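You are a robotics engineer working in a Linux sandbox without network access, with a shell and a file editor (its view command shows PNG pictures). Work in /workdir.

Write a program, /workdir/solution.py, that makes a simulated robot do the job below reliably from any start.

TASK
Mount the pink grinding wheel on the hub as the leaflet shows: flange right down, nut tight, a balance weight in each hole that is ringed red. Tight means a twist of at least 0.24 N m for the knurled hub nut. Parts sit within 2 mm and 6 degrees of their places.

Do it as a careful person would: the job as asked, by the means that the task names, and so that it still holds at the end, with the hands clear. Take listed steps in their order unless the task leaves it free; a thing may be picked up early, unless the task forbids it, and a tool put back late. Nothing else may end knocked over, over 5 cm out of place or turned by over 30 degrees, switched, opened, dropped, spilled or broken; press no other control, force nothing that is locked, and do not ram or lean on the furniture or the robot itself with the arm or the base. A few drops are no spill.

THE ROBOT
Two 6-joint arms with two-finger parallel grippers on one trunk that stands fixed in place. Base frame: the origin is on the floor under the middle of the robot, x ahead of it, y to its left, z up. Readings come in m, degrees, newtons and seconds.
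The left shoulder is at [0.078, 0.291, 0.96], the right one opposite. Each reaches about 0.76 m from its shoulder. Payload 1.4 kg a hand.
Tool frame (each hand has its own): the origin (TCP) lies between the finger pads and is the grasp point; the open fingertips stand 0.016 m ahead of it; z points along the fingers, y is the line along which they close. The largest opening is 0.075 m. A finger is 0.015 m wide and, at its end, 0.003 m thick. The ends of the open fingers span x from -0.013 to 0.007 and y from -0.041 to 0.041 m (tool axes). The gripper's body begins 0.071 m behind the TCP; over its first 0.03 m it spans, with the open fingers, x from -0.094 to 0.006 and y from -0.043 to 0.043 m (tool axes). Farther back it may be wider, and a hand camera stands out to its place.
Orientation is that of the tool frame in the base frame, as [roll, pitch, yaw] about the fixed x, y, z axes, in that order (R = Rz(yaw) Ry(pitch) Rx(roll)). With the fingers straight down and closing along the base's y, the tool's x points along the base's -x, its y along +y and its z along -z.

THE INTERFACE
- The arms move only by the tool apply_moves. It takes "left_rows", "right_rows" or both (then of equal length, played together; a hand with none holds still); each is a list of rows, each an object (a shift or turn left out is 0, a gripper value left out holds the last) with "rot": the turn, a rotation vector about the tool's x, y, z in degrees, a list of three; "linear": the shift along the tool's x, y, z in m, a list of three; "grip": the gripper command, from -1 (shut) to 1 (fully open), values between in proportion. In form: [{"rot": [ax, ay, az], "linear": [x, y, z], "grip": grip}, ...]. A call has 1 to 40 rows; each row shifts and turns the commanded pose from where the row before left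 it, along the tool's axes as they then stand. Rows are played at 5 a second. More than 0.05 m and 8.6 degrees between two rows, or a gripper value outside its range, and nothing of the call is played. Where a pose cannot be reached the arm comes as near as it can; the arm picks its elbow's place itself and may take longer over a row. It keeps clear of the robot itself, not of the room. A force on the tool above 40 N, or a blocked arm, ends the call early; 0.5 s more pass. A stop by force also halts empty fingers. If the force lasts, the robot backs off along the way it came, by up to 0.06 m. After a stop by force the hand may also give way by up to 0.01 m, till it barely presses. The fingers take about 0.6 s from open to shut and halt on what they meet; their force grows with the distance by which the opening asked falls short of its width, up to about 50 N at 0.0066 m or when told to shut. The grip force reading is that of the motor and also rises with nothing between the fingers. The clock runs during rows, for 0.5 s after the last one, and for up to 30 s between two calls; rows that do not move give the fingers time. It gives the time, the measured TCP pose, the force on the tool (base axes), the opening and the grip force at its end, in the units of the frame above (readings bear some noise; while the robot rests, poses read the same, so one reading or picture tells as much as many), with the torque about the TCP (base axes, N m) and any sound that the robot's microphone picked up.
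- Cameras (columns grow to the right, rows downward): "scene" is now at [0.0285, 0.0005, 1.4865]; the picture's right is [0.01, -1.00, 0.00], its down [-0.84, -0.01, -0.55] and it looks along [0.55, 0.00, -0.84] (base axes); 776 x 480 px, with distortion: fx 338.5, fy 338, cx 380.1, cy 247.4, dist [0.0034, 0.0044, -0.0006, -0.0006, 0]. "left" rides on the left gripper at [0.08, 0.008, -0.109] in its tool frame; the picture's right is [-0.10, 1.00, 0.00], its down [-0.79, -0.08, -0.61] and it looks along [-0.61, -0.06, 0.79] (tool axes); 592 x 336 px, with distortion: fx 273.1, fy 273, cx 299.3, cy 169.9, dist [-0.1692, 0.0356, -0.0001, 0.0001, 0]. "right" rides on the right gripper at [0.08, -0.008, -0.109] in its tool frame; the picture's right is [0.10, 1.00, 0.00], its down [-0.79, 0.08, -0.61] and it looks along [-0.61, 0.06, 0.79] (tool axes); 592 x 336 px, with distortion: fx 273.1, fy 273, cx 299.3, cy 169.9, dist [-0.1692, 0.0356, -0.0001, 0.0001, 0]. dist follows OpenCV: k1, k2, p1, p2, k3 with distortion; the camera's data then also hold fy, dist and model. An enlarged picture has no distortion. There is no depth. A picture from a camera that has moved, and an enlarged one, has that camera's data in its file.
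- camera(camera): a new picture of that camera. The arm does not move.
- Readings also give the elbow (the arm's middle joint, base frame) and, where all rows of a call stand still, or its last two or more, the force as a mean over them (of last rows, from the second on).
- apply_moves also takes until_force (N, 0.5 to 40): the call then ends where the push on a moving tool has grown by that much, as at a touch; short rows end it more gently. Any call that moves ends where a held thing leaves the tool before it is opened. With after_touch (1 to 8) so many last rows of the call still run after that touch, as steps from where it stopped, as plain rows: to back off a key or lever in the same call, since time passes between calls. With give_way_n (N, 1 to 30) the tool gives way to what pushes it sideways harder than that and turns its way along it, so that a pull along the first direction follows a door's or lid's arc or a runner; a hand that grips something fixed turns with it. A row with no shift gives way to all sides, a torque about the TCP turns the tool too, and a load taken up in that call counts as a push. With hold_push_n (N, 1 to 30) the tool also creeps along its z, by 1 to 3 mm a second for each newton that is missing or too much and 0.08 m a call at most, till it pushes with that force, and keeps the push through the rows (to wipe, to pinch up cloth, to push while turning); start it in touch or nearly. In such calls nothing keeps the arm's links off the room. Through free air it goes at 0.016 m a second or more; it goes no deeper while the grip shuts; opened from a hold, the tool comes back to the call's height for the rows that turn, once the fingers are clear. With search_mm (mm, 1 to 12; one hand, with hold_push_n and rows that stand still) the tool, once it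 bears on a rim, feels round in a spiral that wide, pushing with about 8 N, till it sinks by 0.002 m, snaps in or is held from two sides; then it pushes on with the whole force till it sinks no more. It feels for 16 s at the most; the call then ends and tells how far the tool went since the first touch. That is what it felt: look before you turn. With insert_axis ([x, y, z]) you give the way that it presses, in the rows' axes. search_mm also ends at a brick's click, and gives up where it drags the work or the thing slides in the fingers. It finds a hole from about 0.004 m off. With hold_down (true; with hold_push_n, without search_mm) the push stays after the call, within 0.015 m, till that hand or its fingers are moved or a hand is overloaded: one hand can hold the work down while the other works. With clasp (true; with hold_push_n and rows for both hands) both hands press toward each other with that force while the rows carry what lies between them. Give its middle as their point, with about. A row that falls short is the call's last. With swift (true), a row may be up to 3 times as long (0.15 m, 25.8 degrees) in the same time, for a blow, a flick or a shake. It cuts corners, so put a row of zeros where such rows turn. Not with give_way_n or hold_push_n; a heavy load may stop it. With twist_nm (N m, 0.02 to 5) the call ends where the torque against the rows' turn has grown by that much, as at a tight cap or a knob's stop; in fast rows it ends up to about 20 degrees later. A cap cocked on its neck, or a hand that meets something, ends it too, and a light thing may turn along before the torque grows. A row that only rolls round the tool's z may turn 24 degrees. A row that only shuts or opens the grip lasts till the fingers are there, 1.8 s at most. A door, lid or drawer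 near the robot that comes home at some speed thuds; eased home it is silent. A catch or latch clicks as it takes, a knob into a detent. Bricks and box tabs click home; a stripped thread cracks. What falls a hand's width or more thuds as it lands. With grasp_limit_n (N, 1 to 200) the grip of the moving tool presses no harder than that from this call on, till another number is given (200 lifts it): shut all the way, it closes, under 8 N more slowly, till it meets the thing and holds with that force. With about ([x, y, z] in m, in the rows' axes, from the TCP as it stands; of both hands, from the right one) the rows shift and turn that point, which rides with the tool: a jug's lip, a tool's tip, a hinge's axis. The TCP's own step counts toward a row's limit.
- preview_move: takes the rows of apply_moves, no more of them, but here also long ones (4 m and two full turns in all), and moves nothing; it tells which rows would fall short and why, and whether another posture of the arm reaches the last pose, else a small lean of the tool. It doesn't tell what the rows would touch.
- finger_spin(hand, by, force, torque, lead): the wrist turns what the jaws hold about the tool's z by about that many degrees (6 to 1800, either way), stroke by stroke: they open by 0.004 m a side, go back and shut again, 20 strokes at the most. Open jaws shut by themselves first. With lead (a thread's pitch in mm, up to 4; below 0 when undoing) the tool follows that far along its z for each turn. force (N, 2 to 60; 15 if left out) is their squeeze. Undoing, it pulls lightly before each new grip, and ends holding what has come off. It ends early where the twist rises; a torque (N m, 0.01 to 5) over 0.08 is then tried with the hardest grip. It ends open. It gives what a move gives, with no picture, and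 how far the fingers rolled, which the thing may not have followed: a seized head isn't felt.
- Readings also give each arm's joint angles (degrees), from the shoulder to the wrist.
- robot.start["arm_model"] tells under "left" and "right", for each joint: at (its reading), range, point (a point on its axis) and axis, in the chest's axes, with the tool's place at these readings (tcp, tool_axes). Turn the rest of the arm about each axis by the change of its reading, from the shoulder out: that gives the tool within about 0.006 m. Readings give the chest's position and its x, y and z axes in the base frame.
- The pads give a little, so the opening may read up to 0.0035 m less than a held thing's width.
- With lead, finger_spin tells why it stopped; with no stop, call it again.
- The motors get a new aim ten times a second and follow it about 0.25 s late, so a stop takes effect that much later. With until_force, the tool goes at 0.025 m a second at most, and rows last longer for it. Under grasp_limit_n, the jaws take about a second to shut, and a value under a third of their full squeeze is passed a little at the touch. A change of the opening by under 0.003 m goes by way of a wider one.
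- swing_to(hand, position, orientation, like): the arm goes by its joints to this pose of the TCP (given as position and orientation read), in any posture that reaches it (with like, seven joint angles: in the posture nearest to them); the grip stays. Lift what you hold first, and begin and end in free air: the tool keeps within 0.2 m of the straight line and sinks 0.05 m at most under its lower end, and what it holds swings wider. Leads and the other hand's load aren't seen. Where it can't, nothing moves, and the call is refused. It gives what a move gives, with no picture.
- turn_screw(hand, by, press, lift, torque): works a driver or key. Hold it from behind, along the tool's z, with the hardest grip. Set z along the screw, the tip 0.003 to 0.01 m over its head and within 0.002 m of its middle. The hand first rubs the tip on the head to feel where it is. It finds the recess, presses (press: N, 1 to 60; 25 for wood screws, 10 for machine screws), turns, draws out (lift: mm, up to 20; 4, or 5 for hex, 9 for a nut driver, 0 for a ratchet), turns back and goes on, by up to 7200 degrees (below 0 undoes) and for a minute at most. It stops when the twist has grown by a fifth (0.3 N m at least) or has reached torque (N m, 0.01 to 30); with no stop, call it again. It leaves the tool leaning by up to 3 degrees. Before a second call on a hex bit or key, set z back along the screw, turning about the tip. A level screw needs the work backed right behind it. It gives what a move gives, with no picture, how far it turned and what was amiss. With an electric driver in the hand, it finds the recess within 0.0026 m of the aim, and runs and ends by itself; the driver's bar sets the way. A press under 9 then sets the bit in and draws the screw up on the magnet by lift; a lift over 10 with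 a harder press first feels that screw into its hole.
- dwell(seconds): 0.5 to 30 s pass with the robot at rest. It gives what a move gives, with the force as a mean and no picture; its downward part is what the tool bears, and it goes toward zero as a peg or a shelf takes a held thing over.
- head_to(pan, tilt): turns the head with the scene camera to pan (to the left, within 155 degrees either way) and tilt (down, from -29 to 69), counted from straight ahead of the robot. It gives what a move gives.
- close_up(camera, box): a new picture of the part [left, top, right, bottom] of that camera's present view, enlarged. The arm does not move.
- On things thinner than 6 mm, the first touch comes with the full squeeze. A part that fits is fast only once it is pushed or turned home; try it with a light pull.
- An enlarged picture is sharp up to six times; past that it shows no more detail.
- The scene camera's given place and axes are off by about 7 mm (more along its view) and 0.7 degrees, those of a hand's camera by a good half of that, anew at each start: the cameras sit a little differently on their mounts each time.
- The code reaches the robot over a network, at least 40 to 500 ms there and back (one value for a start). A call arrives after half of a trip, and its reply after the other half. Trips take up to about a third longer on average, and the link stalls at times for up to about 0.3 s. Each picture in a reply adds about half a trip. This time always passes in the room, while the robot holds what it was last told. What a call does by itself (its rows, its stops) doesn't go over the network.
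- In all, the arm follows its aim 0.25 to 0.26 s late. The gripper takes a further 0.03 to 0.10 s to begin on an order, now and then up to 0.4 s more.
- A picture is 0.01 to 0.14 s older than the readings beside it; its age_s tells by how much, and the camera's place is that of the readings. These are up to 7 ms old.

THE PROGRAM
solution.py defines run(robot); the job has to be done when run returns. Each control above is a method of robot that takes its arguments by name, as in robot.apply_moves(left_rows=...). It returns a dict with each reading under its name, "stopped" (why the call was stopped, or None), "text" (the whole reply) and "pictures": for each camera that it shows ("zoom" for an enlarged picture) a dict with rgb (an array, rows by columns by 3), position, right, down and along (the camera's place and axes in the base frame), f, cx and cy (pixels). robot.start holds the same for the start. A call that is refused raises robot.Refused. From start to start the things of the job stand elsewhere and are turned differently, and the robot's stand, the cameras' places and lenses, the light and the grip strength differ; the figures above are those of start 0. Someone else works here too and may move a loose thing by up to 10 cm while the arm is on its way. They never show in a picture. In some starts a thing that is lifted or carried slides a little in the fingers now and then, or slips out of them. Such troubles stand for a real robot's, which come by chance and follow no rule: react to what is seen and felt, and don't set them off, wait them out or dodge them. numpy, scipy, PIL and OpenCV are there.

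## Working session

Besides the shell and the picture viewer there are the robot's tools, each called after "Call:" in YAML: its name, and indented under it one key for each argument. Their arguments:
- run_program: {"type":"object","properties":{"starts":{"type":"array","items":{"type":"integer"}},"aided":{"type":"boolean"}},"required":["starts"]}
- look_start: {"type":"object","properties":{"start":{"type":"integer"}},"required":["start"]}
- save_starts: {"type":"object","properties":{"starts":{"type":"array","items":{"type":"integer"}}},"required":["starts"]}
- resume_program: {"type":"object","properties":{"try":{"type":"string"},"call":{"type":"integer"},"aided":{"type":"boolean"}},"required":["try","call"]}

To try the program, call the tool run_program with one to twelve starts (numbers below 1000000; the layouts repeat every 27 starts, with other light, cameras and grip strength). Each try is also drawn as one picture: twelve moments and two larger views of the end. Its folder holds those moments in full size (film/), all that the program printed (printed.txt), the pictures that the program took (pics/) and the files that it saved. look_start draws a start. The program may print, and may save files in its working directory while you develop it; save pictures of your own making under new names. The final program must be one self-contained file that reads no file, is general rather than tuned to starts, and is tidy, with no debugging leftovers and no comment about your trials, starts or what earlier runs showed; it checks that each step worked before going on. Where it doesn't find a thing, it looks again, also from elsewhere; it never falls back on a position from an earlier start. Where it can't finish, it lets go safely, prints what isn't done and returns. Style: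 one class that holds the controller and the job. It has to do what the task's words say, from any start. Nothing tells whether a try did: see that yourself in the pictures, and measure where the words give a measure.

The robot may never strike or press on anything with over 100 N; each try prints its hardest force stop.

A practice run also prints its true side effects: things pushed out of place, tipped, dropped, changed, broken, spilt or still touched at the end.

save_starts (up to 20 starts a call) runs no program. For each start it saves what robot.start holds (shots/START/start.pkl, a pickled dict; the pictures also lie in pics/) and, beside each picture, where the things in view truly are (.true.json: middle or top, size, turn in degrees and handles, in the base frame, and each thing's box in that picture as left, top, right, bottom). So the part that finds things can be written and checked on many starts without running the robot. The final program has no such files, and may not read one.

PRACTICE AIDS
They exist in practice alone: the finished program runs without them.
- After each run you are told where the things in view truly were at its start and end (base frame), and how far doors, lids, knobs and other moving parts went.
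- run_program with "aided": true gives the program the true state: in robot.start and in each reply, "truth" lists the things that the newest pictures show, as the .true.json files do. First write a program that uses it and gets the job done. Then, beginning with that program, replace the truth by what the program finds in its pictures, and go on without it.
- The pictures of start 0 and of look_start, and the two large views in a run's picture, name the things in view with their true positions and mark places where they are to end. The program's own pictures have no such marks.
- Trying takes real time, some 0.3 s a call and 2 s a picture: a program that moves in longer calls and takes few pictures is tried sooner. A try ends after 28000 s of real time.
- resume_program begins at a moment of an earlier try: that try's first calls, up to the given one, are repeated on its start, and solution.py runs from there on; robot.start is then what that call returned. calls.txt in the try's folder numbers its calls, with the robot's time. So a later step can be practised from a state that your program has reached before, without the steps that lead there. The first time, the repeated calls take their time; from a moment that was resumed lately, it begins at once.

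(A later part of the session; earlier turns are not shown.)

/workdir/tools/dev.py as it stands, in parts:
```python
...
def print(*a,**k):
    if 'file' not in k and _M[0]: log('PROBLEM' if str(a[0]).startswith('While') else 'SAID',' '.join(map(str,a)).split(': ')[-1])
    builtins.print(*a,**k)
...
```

Call:
run_program:
  starts: [186,187,188,189,190,191,192,193,194,195,196,197]

```text
start 186: the program ran to its end; ended at 909 s after 648 calls; force stops 0; side effects: none; picture: runs/084_start186/film.png
truly, at the start (base frame, m): pink grinding wheel middle [0.482, 0.25, 0.814], turned -128.0 degrees; wheel flange middle [0.61, -0.052, 0.751], turned 63.0 degrees; balance weight middle [0.394, -0.102, 0.751], turned -173.0 degrees; balance weight middle [0.431, -0.206, 0.751], turned 54.0 degrees; knurled hub nut middle [0.437, -0.024, 0.748], turned -134.0 degrees; small beech block middle [0.492, -0.11, 0.751], turned -90.0 degrees; wheel cradle middle [0.482, 0.25, 0.762], turned -128.0 degrees
truly, at the end (base frame, m): pink grinding wheel middle [0.552, 0.1, 0.81], turned -156.0 degrees; wheel flange middle [0.552, 0.1, 0.829], turned -88.0 degrees; balance weight middle [0.551, 0.13, 0.832], turned 165.0 degrees; balance weight middle [0.574, 0.079, 0.832], turned 101.0 degrees; knurled hub nut middle [0.552, 0.1, 0.848], turned -127.0 degrees
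While mounting the flange: the flange slipped out of the fingers.
The nut took a twist of 0.42 N m.
Done: wheel, flange, nut and both weights are mounted.

start 187: the program ran to its end; ended at 970 s after 543 calls; force stops 0; side effects: none; picture: runs/084_start187/film.png
truly, at the start (base frame, m): pink grinding wheel middle [0.519, 0.188, 0.814], turned -109.0 degrees; wheel flange middle [0.601, -0.052, 0.751], turned -85.0 degrees; balance weight middle [0.382, -0.121, 0.751], turned 51.0 degrees; balance weight middle [0.501, -0.189, 0.751], turned 75.0 degrees; knurled hub nut middle [0.447, -0.056, 0.748], turned -43.0 degrees; wheel cradle middle [0.519, 0.188, 0.762], turned -109.0 degrees; small beech block middle [0.442, -0.16, 0.751], turned -90.0 degrees
truly, at the end (base frame, m): pink grinding wheel middle [0.502, 0.05, 0.81], turned -148.0 degrees; wheel flange middle [0.502, 0.05, 0.829], turned -90.0 degrees; balance weight middle [0.502, 0.081, 0.832], turned 14.0 degrees; balance weight middle [0.524, 0.028, 0.832], turned 96.0 degrees; knurled hub nut middle [0.502, 0.05, 0.848], turned -49.0 degrees
The nut took a twist of 0.48 N m.
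Done: wheel, flange, nut and both weights are mounted.

start 188: the program ran to its end; ended at 1027 s after 553 calls; force stops 0; side effects: none; picture: runs/084_start188/film.png
truly, at the start (base frame, m): pink grinding wheel middle [0.412, 0.234, 0.814], turned -100.0 degrees; wheel flange middle [0.606, -0.024, 0.751], turned -9.0 degrees; balance weight middle [0.456, -0.044, 0.751], turned 53.0 degrees; balance weight middle [0.404, -0.109, 0.751], turned -25.0 degrees; knurled hub nut middle [0.421, 0.035, 0.748], turned 109.0 degrees; wheel cradle middle [0.412, 0.234, 0.762], turned -100.0 degrees; small beech block middle [0.492, -0.11, 0.751], turned -90.0 degrees
truly, at the end (base frame, m): pink grinding wheel middle [0.552, 0.1, 0.81], turned 142.0 degrees; wheel flange middle [0.552, 0.1, 0.829], turned -91.0 degrees; balance weight middle [0.573, 0.078, 0.832], turned 166.0 degrees; balance weight middle [0.552, 0.131, 0.832], turned -55.0 degrees; knurled hub nut middle [0.552, 0.1, 0.848], turned 31.0 degrees
The nut took a twist of 0.45 N m.
While mounting the first weight: the first weight is not where it was.
Done: wheel, flange, nut and both weights are mounted.

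start 189: the program ran to its end; ended at 925 s after 630 calls; force stops 0; side effects: none; picture: runs/084_start189/film.png
truly, at the start (base frame, m): pink grinding wheel middle [0.454, 0.209, 0.814], turned -65.0 degrees; wheel flange middle [0.591, -0.06, 0.751], turned 71.0 degrees; balance weight middle [0.373, -0.084, 0.751], turned -16.0 degrees; balance weight middle [0.503, -0.178, 0.751], turned -109.0 degrees; knurled hub nut middle [0.41, 0.051, 0.748], turned -154.0 degrees; small beech block middle [0.442, -0.16, 0.751], turned -90.0 degrees; wheel cradle middle [0.454, 0.209, 0.762], turned -65.0 degrees
truly, at the end (base frame, m): pink grinding wheel middle [0.502, 0.05, 0.81], turned -70.0 degrees; wheel flange middle [0.502, 0.05, 0.829], turned -91.0 degrees; balance weight middle [0.503, 0.081, 0.832], turned -54.0 degrees; balance weight middle [0.523, 0.028, 0.832], turned -92.0 degrees; knurled hub nut middle [0.502, 0.05, 0.848], turned -180.0 degrees
The nut took a twist of 0.48 N m.
Done: wheel, flange, nut and both weights are mounted.

start 190: the program ran to its end; ended at 1193 s after 610 calls; force stops 0; side effects: none; picture: runs/084_start190/film.png
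truly, at the start (base frame, m): pink grinding wheel middle [0.529, 0.329, 0.814], turned -122.0 degrees; wheel flange middle [0.65, -0.072, 0.751], turned 147.0 degrees; balance weight middle [0.439, -0.05, 0.751], turned -106.0 degrees; balance weight middle [0.398, -0.09, 0.751], turned -165.0 degrees; knurled hub nut middle [0.415, 0.093, 0.748], turned -73.0 degrees; wheel cradle middle [0.529, 0.329, 0.762], turned -122.0 degrees; small beech block middle [0.492, -0.06, 0.751], turned -90.0 degrees
truly, at the end (base frame, m): pink grinding wheel middle [0.552, 0.15, 0.81], turned 168.0 degrees; wheel flange middle [0.552, 0.15, 0.829], turned -91.0 degrees; balance weight middle [0.574, 0.128, 0.832], turned -75.0 degrees; balance weight middle [0.553, 0.181, 0.832], turned 163.0 degrees; knurled hub nut middle [0.552, 0.15, 0.848], turned -138.0 degrees
The nut took a twist of 0.39 N m.
Done: wheel, flange, nut and both weights are mounted.

start 191: the program ran to its end; ended at 892 s after 602 calls; force stops 0; side effects: none; picture: runs/084_start191/film.png
truly, at the start (base frame, m): pink grinding wheel middle [0.46, 0.215, 0.814], turned -103.0 degrees; wheel flange middle [0.678, 0.025, 0.751], turned -43.0 degrees; balance weight middle [0.444, -0.148, 0.751], turned 89.0 degrees; balance weight middle [0.562, -0.193, 0.751], turned 48.0 degrees; knurled hub nut middle [0.441, -0.007, 0.748], turned 57.0 degrees; wheel cradle middle [0.46, 0.215, 0.762], turned -103.0 degrees; small beech block middle [0.492, -0.11, 0.751], turned -90.0 degrees
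truly, at the end (base frame, m): pink grinding wheel middle [0.552, 0.1, 0.81], turned 135.0 degrees; wheel flange middle [0.552, 0.1, 0.829], turned -90.0 degrees; balance weight middle [0.552, 0.131, 0.832], turned 29.0 degrees; balance weight middle [0.574, 0.079, 0.832], turned -100.0 degrees; knurled hub nut middle [0.552, 0.1, 0.848], turned 39.0 degrees
The nut took a twist of 0.56 N m.
While mounting the second weight: the second weight is not where it was.
Done: wheel, flange, nut and both weights are mounted.

start 192: the program ran to its end; ended at 781 s after 535 calls; force stops 0; side effects: none; picture: runs/084_start192/film.png
truly, at the start (base frame, m): pink grinding wheel middle [0.438, 0.369, 0.814], turned -112.0 degrees; wheel flange middle [0.492, -0.018, 0.751], turned -120.0 degrees; balance weight middle [0.405, 0.004, 0.751], turned 131.0 degrees; balance weight middle [0.475, -0.126, 0.751], turned 36.0 degrees; knurled hub nut middle [0.267, 0.153, 0.748], turned -83.0 degrees; wheel cradle middle [0.438, 0.369, 0.762], turned -112.0 degrees; small beech block middle [0.392, -0.06, 0.751], turned -90.0 degrees; leaflet middle [0.669, 0.239, 0.873], turned -91.0 degrees
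truly, at the end (base frame, m): pink grinding wheel middle [0.452, 0.15, 0.81], turned 114.0 degrees; wheel flange middle [0.452, 0.15, 0.829], turned -90.0 degrees; balance weight middle [0.474, 0.129, 0.832], turned -167.0 degrees; balance weight middle [0.452, 0.181, 0.832], turned -1.0 degrees; knurled hub nut middle [0.452, 0.15, 0.848], turned -82.0 degrees; wheel cradle middle [0.439, 0.369, 0.762], turned -112.0 degrees
The nut took a twist of 0.39 N m.
Done: wheel, flange, nut and both weights are mounted.

start 193: the program ran to its end; ended at 1070 s after 651 calls; force stops 0; side effects: none; picture: runs/084_start193/film.png
truly, at the start (base frame, m): pink grinding wheel middle [0.414, 0.164, 0.814], turned -63.0 degrees; wheel flange middle [0.55, -0.066, 0.751], turned -21.0 degrees; balance weight middle [0.386, -0.036, 0.751], turned 40.0 degrees; balance weight middle [0.376, -0.179, 0.751], turned -165.0 degrees; knurled hub nut middle [0.362, 0.021, 0.748], turned -31.0 degrees; small beech block middle [0.442, -0.16, 0.751], turned -90.0 degrees; wheel cradle middle [0.414, 0.164, 0.762], turned -63.0 degrees
truly, at the end (base frame, m): pink grinding wheel middle [0.502, 0.05, 0.81], turned -71.0 degrees; wheel flange middle [0.502, 0.05, 0.829], turned -90.0 degrees; balance weight middle [0.502, 0.081, 0.832], turned 1.0 degrees; balance weight middle [0.524, 0.029, 0.832], turned -119.0 degrees; knurled hub nut middle [0.502, 0.05, 0.848], turned -46.0 degrees
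While mounting the nut: the nut is not where it was.
The nut took a twist of 0.40 N m.
Done: wheel, flange, nut and both weights are mounted.

start 194: the program ran to its end; ended at 790 s after 569 calls; force stops 0; side effects: none; picture: runs/084_start194/film.png
truly, at the start (base frame, m): pink grinding wheel middle [0.606, 0.159, 0.814], turned -73.0 degrees; wheel flange middle [0.539, -0.114, 0.751], turned -28.0 degrees; balance weight middle [0.371, -0.088, 0.751], turned 144.0 degrees; balance weight middle [0.373, -0.127, 0.751], turned -151.0 degrees; knurled hub nut middle [0.44, -0.014, 0.748], turned -127.0 degrees; small beech block middle [0.442, -0.16, 0.751], turned -90.0 degrees; wheel cradle middle [0.606, 0.159, 0.762], turned -73.0 degrees
truly, at the end (base frame, m): pink grinding wheel middle [0.502, 0.05, 0.81], turned -29.0 degrees; wheel flange middle [0.502, 0.05, 0.829], turned -90.0 degrees; balance weight middle [0.502, 0.081, 0.832], turned 113.0 degrees; balance weight middle [0.524, 0.028, 0.832], turned -120.0 degrees; knurled hub nut middle [0.502, 0.05, 0.848], turned -165.0 degrees
The nut took a twist of 0.53 N m.
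Done: wheel, flange, nut and both weights are mounted.

start 195: the program ran to its end; ended at 968 s after 594 calls; force stops 0; side effects: none; picture: runs/084_start195/film.png
truly, at the start (base frame, m): pink grinding wheel middle [0.538, 0.259, 0.814], turned -76.0 degrees; wheel flange middle [0.597, -0.054, 0.751], turned -71.0 degrees; balance weight middle [0.434, -0.084, 0.751], turned -133.0 degrees; balance weight middle [0.518, -0.189, 0.751], turned -72.0 degrees; knurled hub nut middle [0.375, 0.043, 0.748], turned -162.0 degrees; wheel cradle middle [0.538, 0.259, 0.762], turned -76.0 degrees; small beech block middle [0.442, -0.16, 0.751], turned -90.0 degrees
truly, at the end (base frame, m): pink grinding wheel middle [0.502, 0.05, 0.81], turned 61.0 degrees; wheel flange middle [0.502, 0.05, 0.829], turned -88.0 degrees; balance weight middle [0.501, 0.081, 0.832], turned -145.0 degrees; balance weight middle [0.524, 0.029, 0.832], turned -39.0 degrees; knurled hub nut middle [0.502, 0.05, 0.848], turned -178.0 degrees
The nut took a twist of 1.02 N m.
Done: wheel, flange, nut and both weights are mounted.

start 196: the program ran to its end; ended at 1017 s after 704 calls; force stops 0; side effects: none; picture: runs/084_start196/film.png
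truly, at the start (base frame, m): pink grinding wheel middle [0.488, 0.24, 0.814], turned -64.0 degrees; wheel flange middle [0.579, -0.084, 0.751], turned -170.0 degrees; balance weight middle [0.385, -0.164, 0.751], turned 35.0 degrees; balance weight middle [0.457, -0.226, 0.751], turned 114.0 degrees; knurled hub nut middle [0.439, 0.123, 0.748], turned -27.0 degrees; small beech block middle [0.442, -0.16, 0.751], turned -90.0 degrees; wheel cradle middle [0.488, 0.24, 0.762], turned -64.0 degrees; bronze cage cover middle [0.602, 0.525, 0.757], turned -90.0 degrees; ribbed beech block middle [0.602, 0.525, 0.747], turned -90.0 degrees; steel roller middle [0.588, 0.624, 0.761], turned -90.0 degrees
truly, at the end (base frame, m): pink grinding wheel middle [0.502, 0.05, 0.81], turned -59.0 degrees; wheel flange middle [0.502, 0.05, 0.829], turned -89.0 degrees; balance weight middle [0.501, 0.081, 0.832], turned 3.0 degrees; balance weight middle [0.524, 0.029, 0.832], turned 58.0 degrees; knurled hub nut middle [0.502, 0.05, 0.848], turned -5.0 degrees
While mounting the wheel: the wheel slipped out of the fingers.
The nut took a twist of 0.52 N m.
While mounting the second weight: the second weight is not where it was.
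Done: wheel, flange, nut and both weights are mounted.

start 197: the program ran to its end; ended at 1066 s after 603 calls; force stops 0; side effects: none; picture: runs/084_start197/film.png
truly, at the start (base frame, m): pink grinding wheel middle [0.508, 0.186, 0.814], turned -109.0 degrees; wheel flange middle [0.615, -0.057, 0.751], turned 117.0 degrees; balance weight middle [0.415, -0.136, 0.751], turned -158.0 degrees; balance weight middle [0.518, -0.234, 0.751], turned 179.0 degrees; knurled hub nut middle [0.475, -0.122, 0.748], turned 109.0 degrees; wheel cradle middle [0.508, 0.186, 0.762], turned -109.0 degrees; small beech block middle [0.442, -0.21, 0.751], turned -90.0 degrees
truly, at the end (base frame, m): pink grinding wheel middle [0.502, 0.0, 0.81], turned -145.0 degrees; wheel flange middle [0.502, 0.0, 0.829], turned -89.0 degrees; balance weight middle [0.502, 0.031, 0.832], turned 173.0 degrees; balance weight middle [0.524, -0.021, 0.832], turned -156.0 degrees; knurled hub nut middle [0.502, 0.0, 0.848], turned 104.0 degrees
The nut took a twist of 0.41 N m.
Done: wheel, flange, nut and both weights are mounted.
```

```bash
cd /workdir; cp -r src backup/src_084; python3 tools/sm.py 084 | cut -c1-220
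```

```text
== 084_start186 <wh .17 -2.7 -18.7> 
  #34 wh r90 c1.7: s1 | s7 d s19 d W R <wh .83 0.1 0.1> 
  #107 fl r35 c13.7: s7 s3 (#125 'stopped in row 13 (right hand): the held thing left the tool; the comma) 
  #126 !! the flange slipped out of the fingers. <fl .28 -0.1 -8.5> 
  #139 fl r35 c13.7: s3 s3 |DOWN W R <fl .27 -1.1 -7.5> 
  #171 fl l25 c2.0: s1 s3 | s11 d s20 d W W R <fl .76 -0.1 0.9> 
  #249 nu l25 c1.0: s1 s3 | s8 d W R <fl .72 -0.2 0.9> <nu .82 0.0 10.2> 
  #296 screw: s8 38x ..0.1 0.34 0.34 0.44 0.53 <fl .75 0.1 0.5> <nu .84 -0.1 1.0> 
  #502 fi l30 c2.8: s3 s9 | s26 d W R <fl .76 0.1 0.4> <fi .71 0.2 0.3> 
  #574 se r50 c9.9: s3 s21 | s17 d W R <fl .74 0.1 0.4> <se .77 -0.2 0.4>
== 084_start187 <wh .22 -0.3 -23.5> 
  #35 wh r90 c1.8: s1 | s7 d s19 d W R <wh .74 -0.0 4.9> s1 s7 W <wh .79 -0.0 0.4> 
  #132 fl r35 c2.0: s3 s5 | s14 d s11 d W R <fl .74 0.2 0.8> 
  #205 nu l25 c1.4: s3 s3 | s8 d W R <fl .66 0.2 0.9> <nu .83 0.0 9.9> 
  #254 screw: s8 21x ..0.17 0.21 0.33 0.49 0.59 <fl .74 0.4 0.4> <nu .82 0.1 0.7> 
  #424 fi l25 c2.0: s3 s9 | s17 d W R <fl .76 0.4 0.4> <fi .76 0.4 0.2> 
  #487 se r45 c9.5: s3 s3 | s17 d W R <fl .75 0.4 0.4> <se .80 0.1 0.3>
== 084_start188 <wh .18 -2.6 -18.5> 
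  #34 wh r90 c2.2: s2 | s11 d s7 d W R <wh .83 0.0 0.1> 
  #99 fl l45 c6.3: s1 s5 | s11 d s5 d W R <fl .81 -0.1 0.6> 
  #161 nu l25 c4.6: s1 s5 | s11 d W R <fl .73 -0.1 0.6> <nu .80 0.0 9.9> 
  #213 screw: s2 23x ..0.34 0.23 0.35 0.42 0.56 <fl .77 0.3 0.6> <nu .84 -0.0 0.8> 
  #394 fi l30 c2.8: 
  #397 !! the first weight is not where it was. <fl .83 0.3 0.6> <fi .23 -0.6 -2.4> 
  #407 fi l30 c2.8: s1 s7 | s11 d W R <fl .79 0.3 0.5> <fi .80 0.4 0.5> 
  #460 se r50 c37.7: s1 s7 |DOWN W W R <fl .83 0.3 0.5> <se .33 4.8 -4.1> 
  #493 se l45 c35.3: s3 s3 | s20 d W R <fl .79 0.3 0.5> <se .79 0.2 0.6>
== 084_start189 <wh .17 0.1 -22.7> 
  #35 wh l90 c7.8: s7 | s15 d s23 d W R <wh .83 0.1 0.4> 
  #125 fl r30 c12.3: s1 s5 |DOWN W W R <fl .29 -0.0 -7.8> 
  #158 fl l20 c1.2: s1 s3 | s26 d s44 d W W R <fl .83 0.0 0.8> 
  #275 nu l35 c2.1: s5 s5 | s11 d W R <fl .75 0.0 0.8> <nu .81 -0.1 9.9> 
  #331 screw: s2 16x ..0.13 0.09 0.09 0.34 0.6 <fl .81 0.2 0.7> <nu .83 -0.0 0.9> 
  #520 fi l25 c1.9: s3 s3 | s8 d W R <fl .81 0.2 0.7> <fi .70 0.3 0.8> 
  #568 se r40 c9.6: s1 s5 | s23 d W R <fl .80 0.2 0.7> <se .82 -0.0 0.9>
== 084_start190 <wh .18 -2.4 -18.9> 
  #34 wh r90 c2.6: s3 | s23 d s11 d W W R <wh .84 0.1 4.2> s1 s5 W <wh .84 0.2 0.3> 
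  #143 fl r40 c13.4: s3 s1 |DOWN W W R <fl .29 0.1 -8.1> 
  #174 fl l25 c1.3: s1 s5 | s14 d s14 d W R <fl .77 0.0 1.1> 
  #248 nu l25 c3.1: s3 s3 | s8 d W R <fl .69 -0.0 1.1> <nu .81 0.0 10.1> 
  #297 screw: s5 38x ..0.14 0.34 0.2 0.36 0.49 <fl .69 0.1 1.1> <nu .87 0.0 0.8> 
  #482 fi r50 c13.7: s1 s19 | s23 d W R <fl .72 0.1 1.1> <fi .72 -0.1 1.0> 
  #559 se l30 c2.9: s3 s7 | s8 d W R <fl .73 0.2 1.1> <se .74 0.3 0.8>
== 084_start191 <wh .16 -2.9 -18.0> 
  #38 wh r90 c2.6: s2 | s11 d s11 d W R <wh .81 0.2 0.6> s9 W W <fl .25 0.4 -7.9> 
  #134 fl r50 c17.3: s1 s5 | s14 d d s14 d d W R <fl .70 0.1 1.0> 
  #214 nu l25 c0.9: s1 s3 | s14 d R <fl .62 0.1 1.0> <nu .75 0.1 9.9> 
  #264 screw: s8 20x ..0.12 0.34 0.24 0.47 0.66 <fl .68 0.4 0.7> <nu .82 0.0 0.8> 
  #445 fi l35 c3.5: s1 s3 | s20 d R <fl .68 0.4 0.7> <fi .67 0.4 0.8> 
  #500 se r50 c10.6: 
  #503 !! the second weight is not where it was. <fl .71 0.4 0.7> <se .29 4.7 -3.0> 
  #512 se r50 c42.2: s3 s7 |DOWN W W R <fl .71 0.4 0.7> <se .26 4.6 -4.3> 
  #547 se l45 c29.7: s1 s7 | s17 d R <fl .68 0.4 0.7> <se .78 0.4 0.6>
== 084_start192 <wh .17 -0.2 -23.7> 
  #34 wh l90 c9.4: | s11 d s47 d (#116 "left hand out of reach, approached as far as the arm can: row 9 (row 9:) W R <wh .87 0.1 0.4> 
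  #139 fl l20 c0.9: s3 s3 | s11 d s35 d W W R <fl .73 -0.1 0.7> 
  #234 nu l20 c1.7: s1 s9 | s8 d W R <fl .64 -0.1 0.8> <nu .78 0.0 10.0> 
  #287 screw: s2 12x ..0.07 0.09 0.34 0.3 0.48 <fl .72 0.2 0.9> <nu .73 0.0 0.7> 
  #403 fi l5 c5.3: s5 s5 | s29 d W R <fl .74 0.2 0.9> <fi .76 0.4 0.7> 
  #476 se l30 c2.8: s3 s3 | s23 d R <fl .73 0.3 0.8> <se .61 0.4 0.4>
== 084_start193 <wh .20 0.6 -24.4> 
  #41 wh l90 c5.6: s6 | s11 d s19 d R <wh .86 0.1 0.0> 
  #118 fl r30 c1.9: s1 s11 | (#157 'stopped in row 4 (right hand): the arm was blocked; the commanded pose ) s27 d s60 d W R (#243 'stopped in row 2 (right hand): the arm was blocked; the commanded pose ) <fl .77 -0.1 0.
  #258 nu l20 c2.9: 
  #261 !! the nut is not where it was. <fl .77 -0.1 0.8> <nu .34 -0.2 -6.2> 
  #272 nu l20 c1.8: s3 s3 | s17 d W R <fl .72 -0.1 0.8> <nu .79 -0.0 9.9> 
  #330 screw: s2 40x ..0.11 0.12 0.22 0.29 0.49 <fl .72 0.1 0.7> <nu .80 -0.0 0.8> 
  #529 fi l25 c2.0: s3 s11 | s23 d W R <fl .75 0.2 0.7> <fi .72 0.3 1.0> 
  #600 se r45 c8.9: s1 s3 | s17 d R <fl .74 0.2 0.8> <se .78 0.1 0.8>
== 084_start194 <wh .16 -2.7 -20.9> 
  #35 wh l90 c4.7: s1 s3 | s7 d s15 d W R <wh .79 -0.0 6.7> s1 s5 W <wh .86 0.0 0.7> 
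  #129 fl r30 c2.5: s1 s3 | s11 d d s26 d W W R <fl .76 0.1 0.9> 
  #216 nu r35 c2.1: s1 s7 | s5 d R <fl .74 0.1 1.0> <nu .71 0.0 10.0> 
  #261 screw: s5 21x ..0.17 0.22 0.41 0.48 0.63 <fl .79 0.3 0.7> <nu .82 0.1 0.8> 
  #425 fi l25 c2.0: s1 s7 | s41 d W R <fl .77 0.4 0.7> <fi .59 0.3 0.7> 
  #508 se r45 c9.0: s1 s7 | s20 d W R <fl .77 0.4 0.7> <se .71 0.1 0.6>
== 084_start195 <wh .21 0.2 -24.5> 
  #35 wh l90 c2.9: s1 | s15 d s23 d W R <wh .81 0.0 6.2> s1 s5 W <wh .84 0.1 0.4> 
  #143 fl r35 c2.5: s5 s7 | s14 d d s29 d d W R <fl .76 0.0 0.8> 
  #244 nu l25 c1.3: s3 s5 | s38 d W R <fl .71 0.0 0.9> <nu .80 -0.1 10.0> 
  #325 screw: s14 18x ..0.1 0.12 0.34 0.46 1.11 <fl .76 0.1 0.6> <nu .80 -0.1 0.7> 
  #483 fi l25 c2.4: s1 s11 | s11 d W R <fl .77 0.1 0.6> <fi .66 0.3 0.4> 
  #540 se r45 c8.3: s1 s9 | s11 d W R <fl .75 0.1 0.6> <se .78 -0.2 0.6>
== 084_start196 <wh .15 -3.3 -22.5> 
  #35 wh l90 c2.8: s1 (#44 'stopped in row 11 (left hand): the held thing left the tool; the comman) 
  #45 !! the wheel slipped out of the fingers. <wh .16 -0.2 -20.9> 
  #59 wh l90 c2.8: s1 s2 | s19 d s15 d W R <wh .84 -0.0 6.5> s1 s5 W <wh .85 -0.0 0.3> 
  #164 fl r30 c2.8: s1 s3 | s23 d s8 d W W R <fl .80 0.2 0.6> 
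  #242 nu l30 c7.1: s1 s3 | s5 d W R <fl .76 0.2 0.7> <nu .72 0.1 9.8> 
  #286 screw: s14 68x ..0.11 0.12 0.34 0.48 0.63 <fl .78 0.3 0.3> <nu .79 0.0 0.7> 
  #571 fi l25 c2.5: s1 s3 | s11 d W R <fl .79 0.3 0.3> <fi .69 0.6 -0.0> 
  #620 se r45 c9.7: 
  #623 !! the second weight is not where it was. <fl .81 0.3 0.3> <se .31 2.3 -4.5> 
  #632 se r50 c18.5: s1 s3 | s35 d W R <fl .79 0.3 0.3> <se .75 0.4 0.3>
== 084_start197 <wh .26 -1.3 -20.8> 
  #35 wh r90 c2.0: s4 | s11 d s19 d W R <wh .80 0.2 6.6> s2 s7 W <wh .84 0.1 0.8> 
  #140 fl r40 c14.1: s1 s3 |DOWN W W R <fl .29 -0.3 -7.7> 
  #171 fl l25 c1.7: s3 s5 | s11 d s17 d W W R <fl .70 -0.1 1.1> 
  #250 nu r25 c1.2: s1 s3 | s23 d W R <fl .66 -0.1 1.1> <nu .73 0.1 10.1> 
  #312 screw: s5 22x ..0.15 0.34 0.27 0.48 0.53 <fl .74 0.3 1.2> <nu .75 0.1 0.9> 
  #486 fi l25 c2.3: s1 s5 | s26 d W R <fl .75 0.4 1.1> <fi .65 0.7 1.1> 
  #552 se r45 c9.0: s1 s3 | s14 d W R <fl .75 0.4 1.1> <se .78 -0.1 1.1>
```

```bash
cd /workdir; for r in 066 070 071 072 081 082 083 084; do echo -n "$r: "; for d in runs/${r}_start*; do [ -f $d/log.txt ] && grep "INSPECT wheel q 0.[6-9]" $d/log.txt | head -1 | awk '{printf "%s/%s ", $10, $12}'; done; echo; done; for s in 187 194 195 197 186 188; do echo == $s; grep -B40 -m1 "RELEASE" runs/084_start$s/log.txt | grep "SIGHT\|work_in\|dip" | tail -5 | cut -c1-150; grep -A6 -m1 "RELEASE" runs/084_start$s/log.txt | cut -c1-150; done
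```

```text
066: 0.4/1.2 0.1/0.8 0.3/0.4 4.1/4.4 0.1/0.7 0.3/0.5 3.8/4.1 4.7/4.4 0.3/0.5 9.8/14.8 0.2/0.8 0.4/0.4 
070: 0.2/0.6 7.1/12.2 4.6/4.6 0.5/0.4 4.5/3.1 3.5/4.4 0.2/0.7 6.8/3.9 0.2/0.4 0.7/0.5 0.3/0.3 0.3/1.2 
071: 5.7/4.3 5.0/3.1 0.5/0.3 0.2/1.3 0.6/0.4 0.4/0.4 6.8/5.3 0.2/0.6 0.3/0.8 0.3/0.5 5.4/4.5 0.3/0.6 
072: 5.8/3.9 5.4/4.1 0.3/0.9 0.3/0.2 0.1/0.9 0.4/0.4 0.1/0.3 0.2/0.9 3.6/3.4 0.3/0.8 5.3/4.7 6.2/4.7 
081: -0.0/0.7 0.3/0.4 0.3/0.4 7.8/4.5 0.4/0.7 0.3/1.0 0.3/0.6 4.2/4.1 4.0/4.0 5.5/4.3 0.5/0.6 
082: 0.1/0.5 0.4/0.8 0.4/1.0 0.1/0.8 0.4/0.6 0.8/0.6 0.4/0.9 12.0/13.5 0.1/1.1 0.4/0.2 0.2/0.5 7.6/13.8 
083: 0.4/0.7 7.2/5.0 0.2/0.5 0.5/0.2 6.7/5.5 5.0/5.5 0.5/0.1 6.5/6.4 
084: 0.1/1.5 4.9/4.3 0.1/0.4 0.4/0.6 4.2/4.4 0.6/0.4 0.4/0.5 0.0/0.3 6.7/5.0 6.2/5.0 6.5/4.8 6.6/4.6 
== 187
[81 t125.7]     dip 0.012 got [ 0.05  0.91  0.05 -0.53 -0.04 -0.32] lead [ 0.04  2.63 -0.01  0.47 -0.03 -0.3 ]
[84 t125.7]   SIGHT from seat [-0.4 -0.3 13.3] axis [3.5 0.1] yaw 63.9
[85 t134.3]     work_in (2.5,) got [-0.14  1.08 -0.25 -0.1  -1.03  0.17] lead [ 0.14 -0.15  0.73  2.15  0.42  0.4 ]
[88 t134.3]   SIGHT from seat [0.9 0.2 3.3] axis [4.  0.8] yaw 80.5
[92 t137.5]   SIGHT from seat [1.  0.2 3.2] axis [4.  0.8] yaw 81.1
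[92 t137.5] RELEASE ['right']
[95 t143.6]   grip (0.044,) 0.0441 0.0
[96 t146.1]     follow r 1 [ 64.  66. 100. -65.  65. -81.] err [-0.27  0.3   0.37 -0.94 -0.45 -0.83] bias [ 0.1 -0.1 -0.1  0.2  0.1  0.2] lag [0.4 1.6
[96 t146.1] SURVEY []
[98 t155.1]     follow r 3 [-50.  -4.  84.  80.  -0.   0.] err [-0.17  0.68 -0.77  0.09 -0.13  0.1 ] bias [ 0.1 -0.3  0.1  0.2  0.2  0.2] lag [0.4 1.5
[103 t157.5]   fit wheel q 0.84 d [  1.5   0.2 -25.   -0.7   4.    0. ] at [497.2  52.4 808.5] tilt 4.0
[103 t157.5] INSPECT wheel q 0.74 aside -0.0 height 4.9 tilt 4.3 yaw -0.0
== 194
[80 t98.8]     dip 0.012 got [-0.1   1.2  -0.01 -0.92  0.04  0.35] lead [-0.21  2.5   0.01  0.23 -0.29  0.65]
[83 t98.8]   SIGHT from seat [-0.   0.8 13.7] axis [4.1 0.9] yaw -118.6
[84 t105.8]     work_in (2.5,) got [ 0.19  1.05 -0.23 -0.71  0.83  0.16] lead [-0.19 -0.24  0.62  2.63 -0.2  -0.47]
[87 t105.8]   SIGHT from seat [0.5 0.1 5.8] axis [4.5 0.6] yaw -119.5
[91 t107.5]   SIGHT from seat [0.2 0.  6.2] axis [4.6 0.6] yaw -120.1
[91 t107.5] RELEASE ['left']
[94 t111.4]   grip (0.044,) 0.0439 0.1
[95 t113.6]     follow l 1 [-59.  58. 117. -71. -73.  70.] err [ 0.01 -0.04  0.37  0.03  0.07 -0.33] bias [-0.   0.  -0.1 -0.  -0.   0.1] lag [0.3 1.6
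[95 t113.6] SURVEY []
[96 t120.6]     follow l 2 [50. -5. 85. 80. -0.  1.] err [ 0.24  0.24  0.43 -0.18 -0.31  0.56] bias [-0.1 -0.1 -0.2  0.   0.1 -0. ] lag [0.3 1.6 0.8 1
[102 t123.2]   fit wheel q 0.79 d [  0.5   0.  -21.7  -0.6   4.6   0. ] at [505.6  49.9 797.1] tilt 4.9
[102 t123.2] INSPECT wheel q 0.79 aside -0.0 height 6.7 tilt 5.0 yaw -0.0
== 195
[94 t132.3]     dip 0.012 got [-0.06  1.07 -0.25 -0.39 -0.06  0.12] lead [ 0.08  2.42  0.27  0.21  0.27 -0.04]
[97 t132.3]   SIGHT from seat [-0.  -0.2 13.8] axis [4.2 0.5] yaw 38.8
[98 t140.6]     work_in (2.5,) got [ 0.11  1.22 -0.46 -0.3   0.42 -0.06] lead [-0.11 -0.4   0.85  2.42  0.26 -0.48]
[101 t140.6]   SIGHT from seat [0.8 0.1 4.9] axis [4.4 0. ] yaw 26.4
[105 t143.6]   SIGHT from seat [0.9 0.1 4.9] axis [4.4 0.1] yaw 28.7
[105 t143.6] RELEASE ['left']
[108 t149.1]   grip (0.044,) 0.0439 0.1
[109 t151.6]     follow l 1 [-58.  60. 120. -75. -65.  82.] err [ 0.05 -0.11 -0.26  0.66  0.22 -0.17] bias [-0.   0.   0.1 -0.2 -0.1  0. ] lag [0.4 1.
[109 t151.6] SURVEY []
[110 t159.1]     follow l 3 [50. -5. 86. 80.  0.  0.] err [ 0.08  0.24  1.09 -0.33  0.05  0.02] bias [-0.  -0.1 -0.2 -0.1 -0.1  0. ] lag [0.4 1.4 1.2 
[116 t162.3]   fit wheel q 0.82 d [  0.8   0.1 -22.6  -0.3   4.4  -0.3] at [493.6  50.8 813.2] tilt 4.9
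[116 t162.3] INSPECT wheel q 0.81 aside 0.0 height 6.2 tilt 5.0 yaw -0.3
== 197
[88 t133.8]     dip 0.012 got [ 0.11  0.73 -0.08 -0.14  0.06 -0.03] lead [ 0.07  2.81  0.09  0.46 -0.03  0.18]
[91 t133.8]   SIGHT from seat [-0.6 -0.1 15. ] axis [ 4.  -0.2] yaw 51.5
[92 t142.2]     work_in (2.5,) got [-0.23  0.78  0.17  0.14 -1.19  0.58] lead [ 0.23  0.08  0.26  1.86  0.44 -0.07]
[95 t142.2]   SIGHT from seat [0.2 0.2 6. ] axis [4.7 0.2] yaw 61.5
[99 t145.2]   SIGHT from seat [0.3 0.2 5.9] axis [4.6 0.2] yaw 61.1
[99 t145.2] RELEASE ['right']
[102 t151.0]   grip (0.044,) 0.0436 0.0
[103 t153.4]     follow r 1 [ 62.  61. 112. -67.  68. -74.] err [ 0.04 -0.06  0.55  0.12 -0.09  0.47] bias [-0.   0.  -0.1  0.   0.  -0.1] lag [0.4 1.
[103 t153.4] SURVEY []
[105 t162.0]     follow r 2 [-50.  -4.  85.  80.  -0.  -0.] err [ 0.08  0.55 -0.25 -0.11 -0.   -0.3 ] bias [-0.  -0.1 -0.1  0.   0.  -0.1] lag [0.4 1.
[110 t164.3]   fit wheel q 0.80 d [ -0.9   0.2 -19.8  -0.4   4.9  -0. ] at [491.1  -9.4 827.6] tilt 4.8
[110 t164.3] INSPECT wheel q 0.80 aside 0.2 height 6.6 tilt 4.6 yaw 0.0
== 186
[81 t102.4]     dip 0.012 got [ 0.05  0.85 -0.09 -0.19 -0.12 -0.08] lead [-0.2   2.74  0.11  0.13 -0.33  0.05]
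[84 t102.4]   SIGHT from seat [ 0.5 -0.3 13. ] axis [3.8 0.7] yaw 82.9
[88 t104.2]   SIGHT from seat [ 0.6 -0.3 12.9] axis [3.8 0.7] yaw 82.9
[89 t111.3]     work_in () got [ 0.21  3.69 -3.18 -1.91  1.07 -0.78] lead [ 0.14 -1.02  0.61  0.74  0.48  0.01]
[92 t111.3]   SIGHT from seat [0.5 0.2 1.7] axis [2.9 0.4] yaw 78.1
[92 t111.3] RELEASE ['right']
[95 t115.4]   grip (0.044,) 0.0437 0.1
[96 t117.8]     follow r 1 [ 61.  70.  94. -70.  50. -85.] err [-0.21  0.21  0.39 -0.41 -0.39  0.49] bias [ 0.1 -0.  -0.1  0.1  0.1 -0.1] lag [0.5 1.7
[96 t117.8] SURVEY []
[98 t126.6]     follow r 2 [-50.  -5.  86.  79.   0.  -0.] err [ 0.38  0.2   0.72 -0.63  0.23 -0.4 ] bias [-0.1 -0.1 -0.3  0.3  0.  -0. ] lag [0.6 1.7
[103 t128.4]   fit wheel q 0.84 d [  0.2   0.1 -27.8  -0.2   0.5  -0. ] at [543.9  78.9 795.8] tilt 1.5
[103 t128.4] INSPECT wheel q 0.83 aside 0.1 height 0.1 tilt 1.5 yaw 0.0
== 188
[73 t121.6]     dip 0.012 got [-0.19  0.66  0.02 -0.15 -0.08  0.03] lead [ 0.1   3.31  0.81  0.81  0.17 -0.05]
[76 t121.6]   SIGHT from seat [-0.3 -0.2 13.7] axis [3.8 1.1] yaw -128.2
[77 t130.1]     work_in (2.5,) got [-0.08  0.99 -0.46  0.36 -0.87  0.17] lead [ 0.08  0.45  1.47  3.42  0.52 -0.77]
[80 t130.1]   SIGHT from seat [0.5 0.1 4.1] axis [4.7 1.6] yaw -127.7
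[84 t133.3]   SIGHT from seat [0.4 0.1 4.1] axis [4.7 1.6] yaw -127.7
[84 t133.3] RELEASE ['right']
[87 t139.8]   grip (0.044,) 0.044 0.1
[88 t142.6]     follow r 1 [ 58.  63. 107. -70.  59.  93.] err [-0.06 -0.07  0.33  0.21  0.1  -0.13] bias [ 0.   0.  -0.1 -0.1 -0.   0. ] lag [0.5 1.7
[88 t142.6] SURVEY []
[90 t151.7]     follow r 2 [-50.  -5.  85.  80.   0.   0.] err [ 0.05 -0.06 -0.01 -0.03  0.14  0.28] bias [ 0.   0.  -0.1 -0.  -0.1 -0. ] lag [0.5 1.7
[95 t154.1]   fit wheel q 0.83 d [ -0.2  -0.  -27.2  -0.1   0.5  -0. ] at [565.7  96.6 801.7] tilt 0.4
[95 t154.1] INSPECT wheel q 0.83 aside 0.0 height 0.1 tilt 0.4 yaw 0.0
```

```bash
cd /workdir; grep -h "TWIST\|grip\|settle" runs/084_start195/log.txt | awk -F'[][ ]' '$2>=440 && $2<=475' | cut -c1-140; grep -h TEXT runs/08[124]_start*/log.txt | grep -v "torque grew" | cut -d']' -f2- | cut -c1-160 | sed 's/row [0-9]*//g' | sort | uniq -c | sort -rn | head -20; awk -F'[][ ]' '$2>=138 && $2<=165' runs/084_start193/log.txt | cut -c1-230 | grep -v " fit "
```

```text
[440 t714.6]   grip (0.048,) 0.0484 0.0
[443 t720.2]   settle 2 calls, left [ 0.7  0.7  0.9 -0.   0.1  0.1]
[444 t723.3]   grip (0,) 0.0306 56.1
[445 t731.0]   TWIST 18 0.1 Mz 0.1 nut h 1.7
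[447 t733.8]   grip (0.048,) 0.0479 0.1
[450 t739.4]   settle 2 calls, left [ 2.  -1.7  0.8 -0.  -0.   0. ]
[451 t742.1]   grip (0,) 0.0302 55.8
[452 t749.7]   TWIST 18 0.12 Mz 0.12 nut h 1.1
[454 t752.5]   grip (0.048,) 0.048 0.0
[457 t758.1]   settle 2 calls, left [ 1.5 -0.9  1.4 -0.2 -0.2  0.1]
[458 t761.3]   grip (0,) 0.0307 56.6
[460 t769.4]   TWIST 18 0.34 Mz 0.0 nut h 0.6
[462 t772.0]   grip (0.048,) 0.0478 0.2
[465 t777.7]   settle 2 calls, left [-0.5  1.3  0.4  0.1  0.  -0.2]
[466 t780.4]   grip (0,) 0.0304 55.8
[467 t783.0]   TWIST 1 0.46 Mz 0.46 nut h -0.0
[468 t785.2]   TWIST 1 1.11 Mz 1.11 nut h -0.0
[470 t788.3]   grip (0.048,) 0.0486 0.0
      6  TEXT apply_moves ["left hand out of reach, approached as far as the arm can:  (: the arm would meet the robot's body; short by 0.003 m and 1.0 degree
      5  TEXT apply_moves ['stopped in  (left hand): the held thing left the tool; the commanded pose is now the measured one']
      3  TEXT apply_moves ['stopped in  (right hand): the arm was blocked; the commanded pose is now the measured one']
      3  TEXT apply_moves ["left hand out of reach, approached as far as the arm can:  (: the arm would meet the robot's body; short by 0.003 m and 0.0 degree
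      2  TEXT apply_moves ["left hand out of reach, approached as far as the arm can:  (: the arm would meet the robot's body; short by 0.006 m and 1.0 degree
      2  TEXT apply_moves ["left hand out of reach, approached as far as the arm can:  (: the arm would meet the robot's body; short by 0.004 m and 1.0 degree
      1  TEXT apply_moves ['stopped in  (right hand): the held thing left the tool; the commanded pose is now the measured one']
      1  TEXT apply_moves ["left hand out of reach, approached as far as the arm can:  (: the arm would meet the robot's body; short by 0.015 m and 3.0 degree
      1  TEXT apply_moves ["left hand out of reach, approached as far as the arm can:  (: the arm would meet the robot's body; short by 0.007 m and 1.0 degree
      1  TEXT apply_moves ["left hand out of reach, approached as far as the arm can:  (: the arm would meet the robot's body; short by 0.005 m and 1.0 degree
      1  TEXT apply_moves ["left hand out of reach, approached as far as the arm can:  (: the arm would meet the robot's body; short by 0.004 m and 0.0 degree
[138 t206.3]     follow r 2 [ 23.  51.  66.  36. -26. -55.] err [ 0.09  0.38  0.38 -1.37  0.08 -0.17] bias [-0.1 -0.1 -0.1  0.3 -0.1  0. ] lag [0.7 1.5 0.7 1.5 1.3 1.1]
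[138 t206.3] PLACE ['right']
[139 t212.3]     follow r 2 [44. 48. 43. 50. 16. 27.] err [-0.03 -1.2   0.18 -1.57  0.01 -0.34] bias [-0.1  0.2 -0.2  0.6 -0.1  0.1] lag [0.7 1.6 0.7 1.6 1.3 1.1]
[140 t215.8]     follow r 2 [44. 49. 51. 43. 16. 28.] err [-0.02  0.92 -1.66 -0.02 -0.07  0.41] bias [-0.1 -0.   0.2  0.6 -0.1  0. ] lag [0.7 1.5 0.8 1.6 1.3 1.1]
[144 t215.8]   SIGHT from seat [ 3.6  4.3 58.7] axis [1.4 1.8] yaw -0.2
[145 t220.5]     follow r 1 [44. 48. 56. 39. 16. 28.] err [ 0.14  0.48  0.19 -1.2   0.13  0.1 ] bias [-0.1 -0.2  0.1  0.9 -0.1  0. ] lag [0.7 1.6 0.8 1.5 1.3 1.1]
[147 t220.5]   SIGHT from seat [ 3.1  3.5 40.2] axis [1.4 1.8] yaw -0.2
[148 t223.9]     follow r 1 [44. 46. 60. 36. 16. 28.] err [ 0.09  0.52  0.35 -1.17  0.02 -0.09] bias [-0.1 -0.3  0.   1.2 -0.1  0. ] lag [0.7 1.7 0.8 1.5 1.3 1.1]
[150 t223.9]   SIGHT from seat [ 1.7  2.4 38.4] axis [0.9 1.4] yaw -0.0
[151 t227.4]     tap [ 0.   -0.68  0.    0.9  -0.1   0.  ] got [-0.19 -0.44 -1.34  1.53  0.01  0.06]
[153 t227.4]   SIGHT from seat [ 1.8  2.5 49.5] axis [0.7 1.2] yaw -0.3
[154 t230.8]     tap [0.   0.   0.75 0.   0.   0.43] got [ 0.04  0.   -0.35  0.12 -0.04  0.56]
[156 t230.8]   SIGHT from seat [ 1.9  3.3 49.9] axis [0.7 0.8] yaw -0.7
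[157 t230.8] TEXT apply_moves ['stopped in row 4 (right hand): the arm was blocked; the commanded pose is now the measured one']
[157 t234.1]   STOPPED at [44.  46.2 59.6 37.8 15.5 28.7] F [0.3, 0.4, -2.6] rows 4 [[47.7, 59.9, 35.9], [43.9, 56.7, 35.9], [43.9, 56.7, 35.9]]
[158 t235.2]   RESYNC at [44.  46.  59.7 38.  15.7 28.5] cmd [43.9 44.2 58.6 36.2 15.9 28.8] F [-3.0, -1.9, -4.5]
[158 t235.2]     tap [0.   0.22 0.75 0.   0.   0.  ] got [ 0.07  0.06  1.85  0.23 -0.09  0.06]
[160 t235.2]   SIGHT from seat [-4.7 -2.4 38.9] axis [2.2 2.1] yaw -0.6
[161 t238.6]     tap [ 0.   -0.33  0.   -0.97  0.19  0.  ] got [ 0.12 -0.3  -0.3  -1.12  0.21 -0.05]
[163 t238.6]   SIGHT from seat [ 0.5  1.2 44.5] axis [0.8 1.1] yaw -0.5
[164 t241.4]     tap [ 0.    0.    0.    0.27 -0.1   0.  ] got [-0.04 -0.02 -0.04  0.1   0.03 -0.04]
```

```bash
cd /workdir; python3 - <<'EOF'
import json
for l in open('runs/084_start195/plays.jsonl'):
    p=json.loads(l)
    if 455<=p['n']<=472: print(p['n'],p['who'],'before',[round(x,1) for x in p['before']],'cmd',[round(x,1) for x in p['cmds'][-1]],'after',[round(x,1) for x in p['after']],p['stopped'],p['F'],p['M'])
EOF
grep -h "took a twist" runs/0[78]*_start*/printed.txt | awk '{print $7}' | sort -n | tr '\n' ' '
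```

```text
455 follow before [-24.0, 58.1, 45.8, 70.3, 28.4, 73.2] cmd [-34.5, 57.4, 46.6, 69.0, -29.2, -67.3] after [-34.6, 57.0, 47.9, 68.7, -29.4, -67.1] False [-0.5, 1.3, -0.9] [0.03, 0.01, 0.0]
460 twist_to before [-34.6, 57.0, 47.8, 68.3, -29.0, -67.0] cmd [-23.4, 60.1, 44.1, 71.6, 28.6, 74.3] after [-24.2, 57.7, 47.0, 69.0, 27.8, 72.2] True [-4.8, 2.2, -1.4] [0.05, 0.0, 0.0]
461 ease before [-24.2, 57.7, 47.0, 69.0, 27.8, 72.2] cmd [-24.2, 57.8, 46.3, 69.3, 27.8, 71.9] after [-24.2, 57.8, 46.7, 69.2, 27.7, 72.2] False [-9.7, 4.5, -0.2] [-0.04, -0.01, 0.01]
463 follow before [-24.2, 57.8, 46.5, 69.3, 27.7, 72.2] cmd [-34.7, 57.5, 46.4, 69.2, -29.4, -67.6] after [-34.5, 57.8, 46.1, 69.4, -29.3, -67.5] False [-6.6, 5.0, -1.3] [-0.03, -0.02, 0.0]
467 twist_to before [-34.5, 57.7, 46.4, 69.5, -29.4, -67.4] cmd [-33.7, 51.6, 56.0, 59.4, -26.8, -57.9] after [-34.4, 53.4, 54.8, 61.6, -28.3, -60.4] False [7.2, -8.1, 2.3] [0.16, -0.04, 0.46]
468 twist_to before [-34.4, 53.4, 54.8, 61.6, -28.3, -60.4] cmd [-33.3, 48.4, 62.1, 52.8, -24.6, -49.5] after [-33.8, 50.0, 61.2, 55.0, -26.1, -54.7] False [7.2, -9.1, 2.0] [0.39, 0.25, 1.11]
469 ease before [-33.8, 50.0, 61.2, 55.0, -26.1, -54.7] cmd [-33.9, 50.1, 60.8, 55.2, -26.2, -54.9] after [-33.7, 50.0, 61.2, 55.0, -26.1, -54.6] False [2.9, -2.0, 1.5] [0.24, 0.23, 0.2]
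0.39 0.39 0.39 0.39 0.39 0.39 0.40 0.40 0.40 0.40 0.40 0.40 0.40 0.40 0.40 0.41 0.41 0.41 0.41 0.42 0.42 0.43 0.43 0.43 0.43 0.44 0.44 0.44 0.44 0.44 0.45 0.45 0.45 0.45 0.45 0.45 0.46 0.46 0.46 0.46 0.46 0.48 0.48 0.48 0.48 0.48 0.49 0.50 0.51 0.51 0.51 0.51 0.51 0.52 0.52 0.52 0.53 0.53 0.53 0.56 0.56 0.58 0.59 0.59 0.59 0.61 0.61 0.63 0.63 0.65 0.67 0.75 0.75 0.80 0.82 0.82 0.85 0.86 0.91 0.93 1.02 
```

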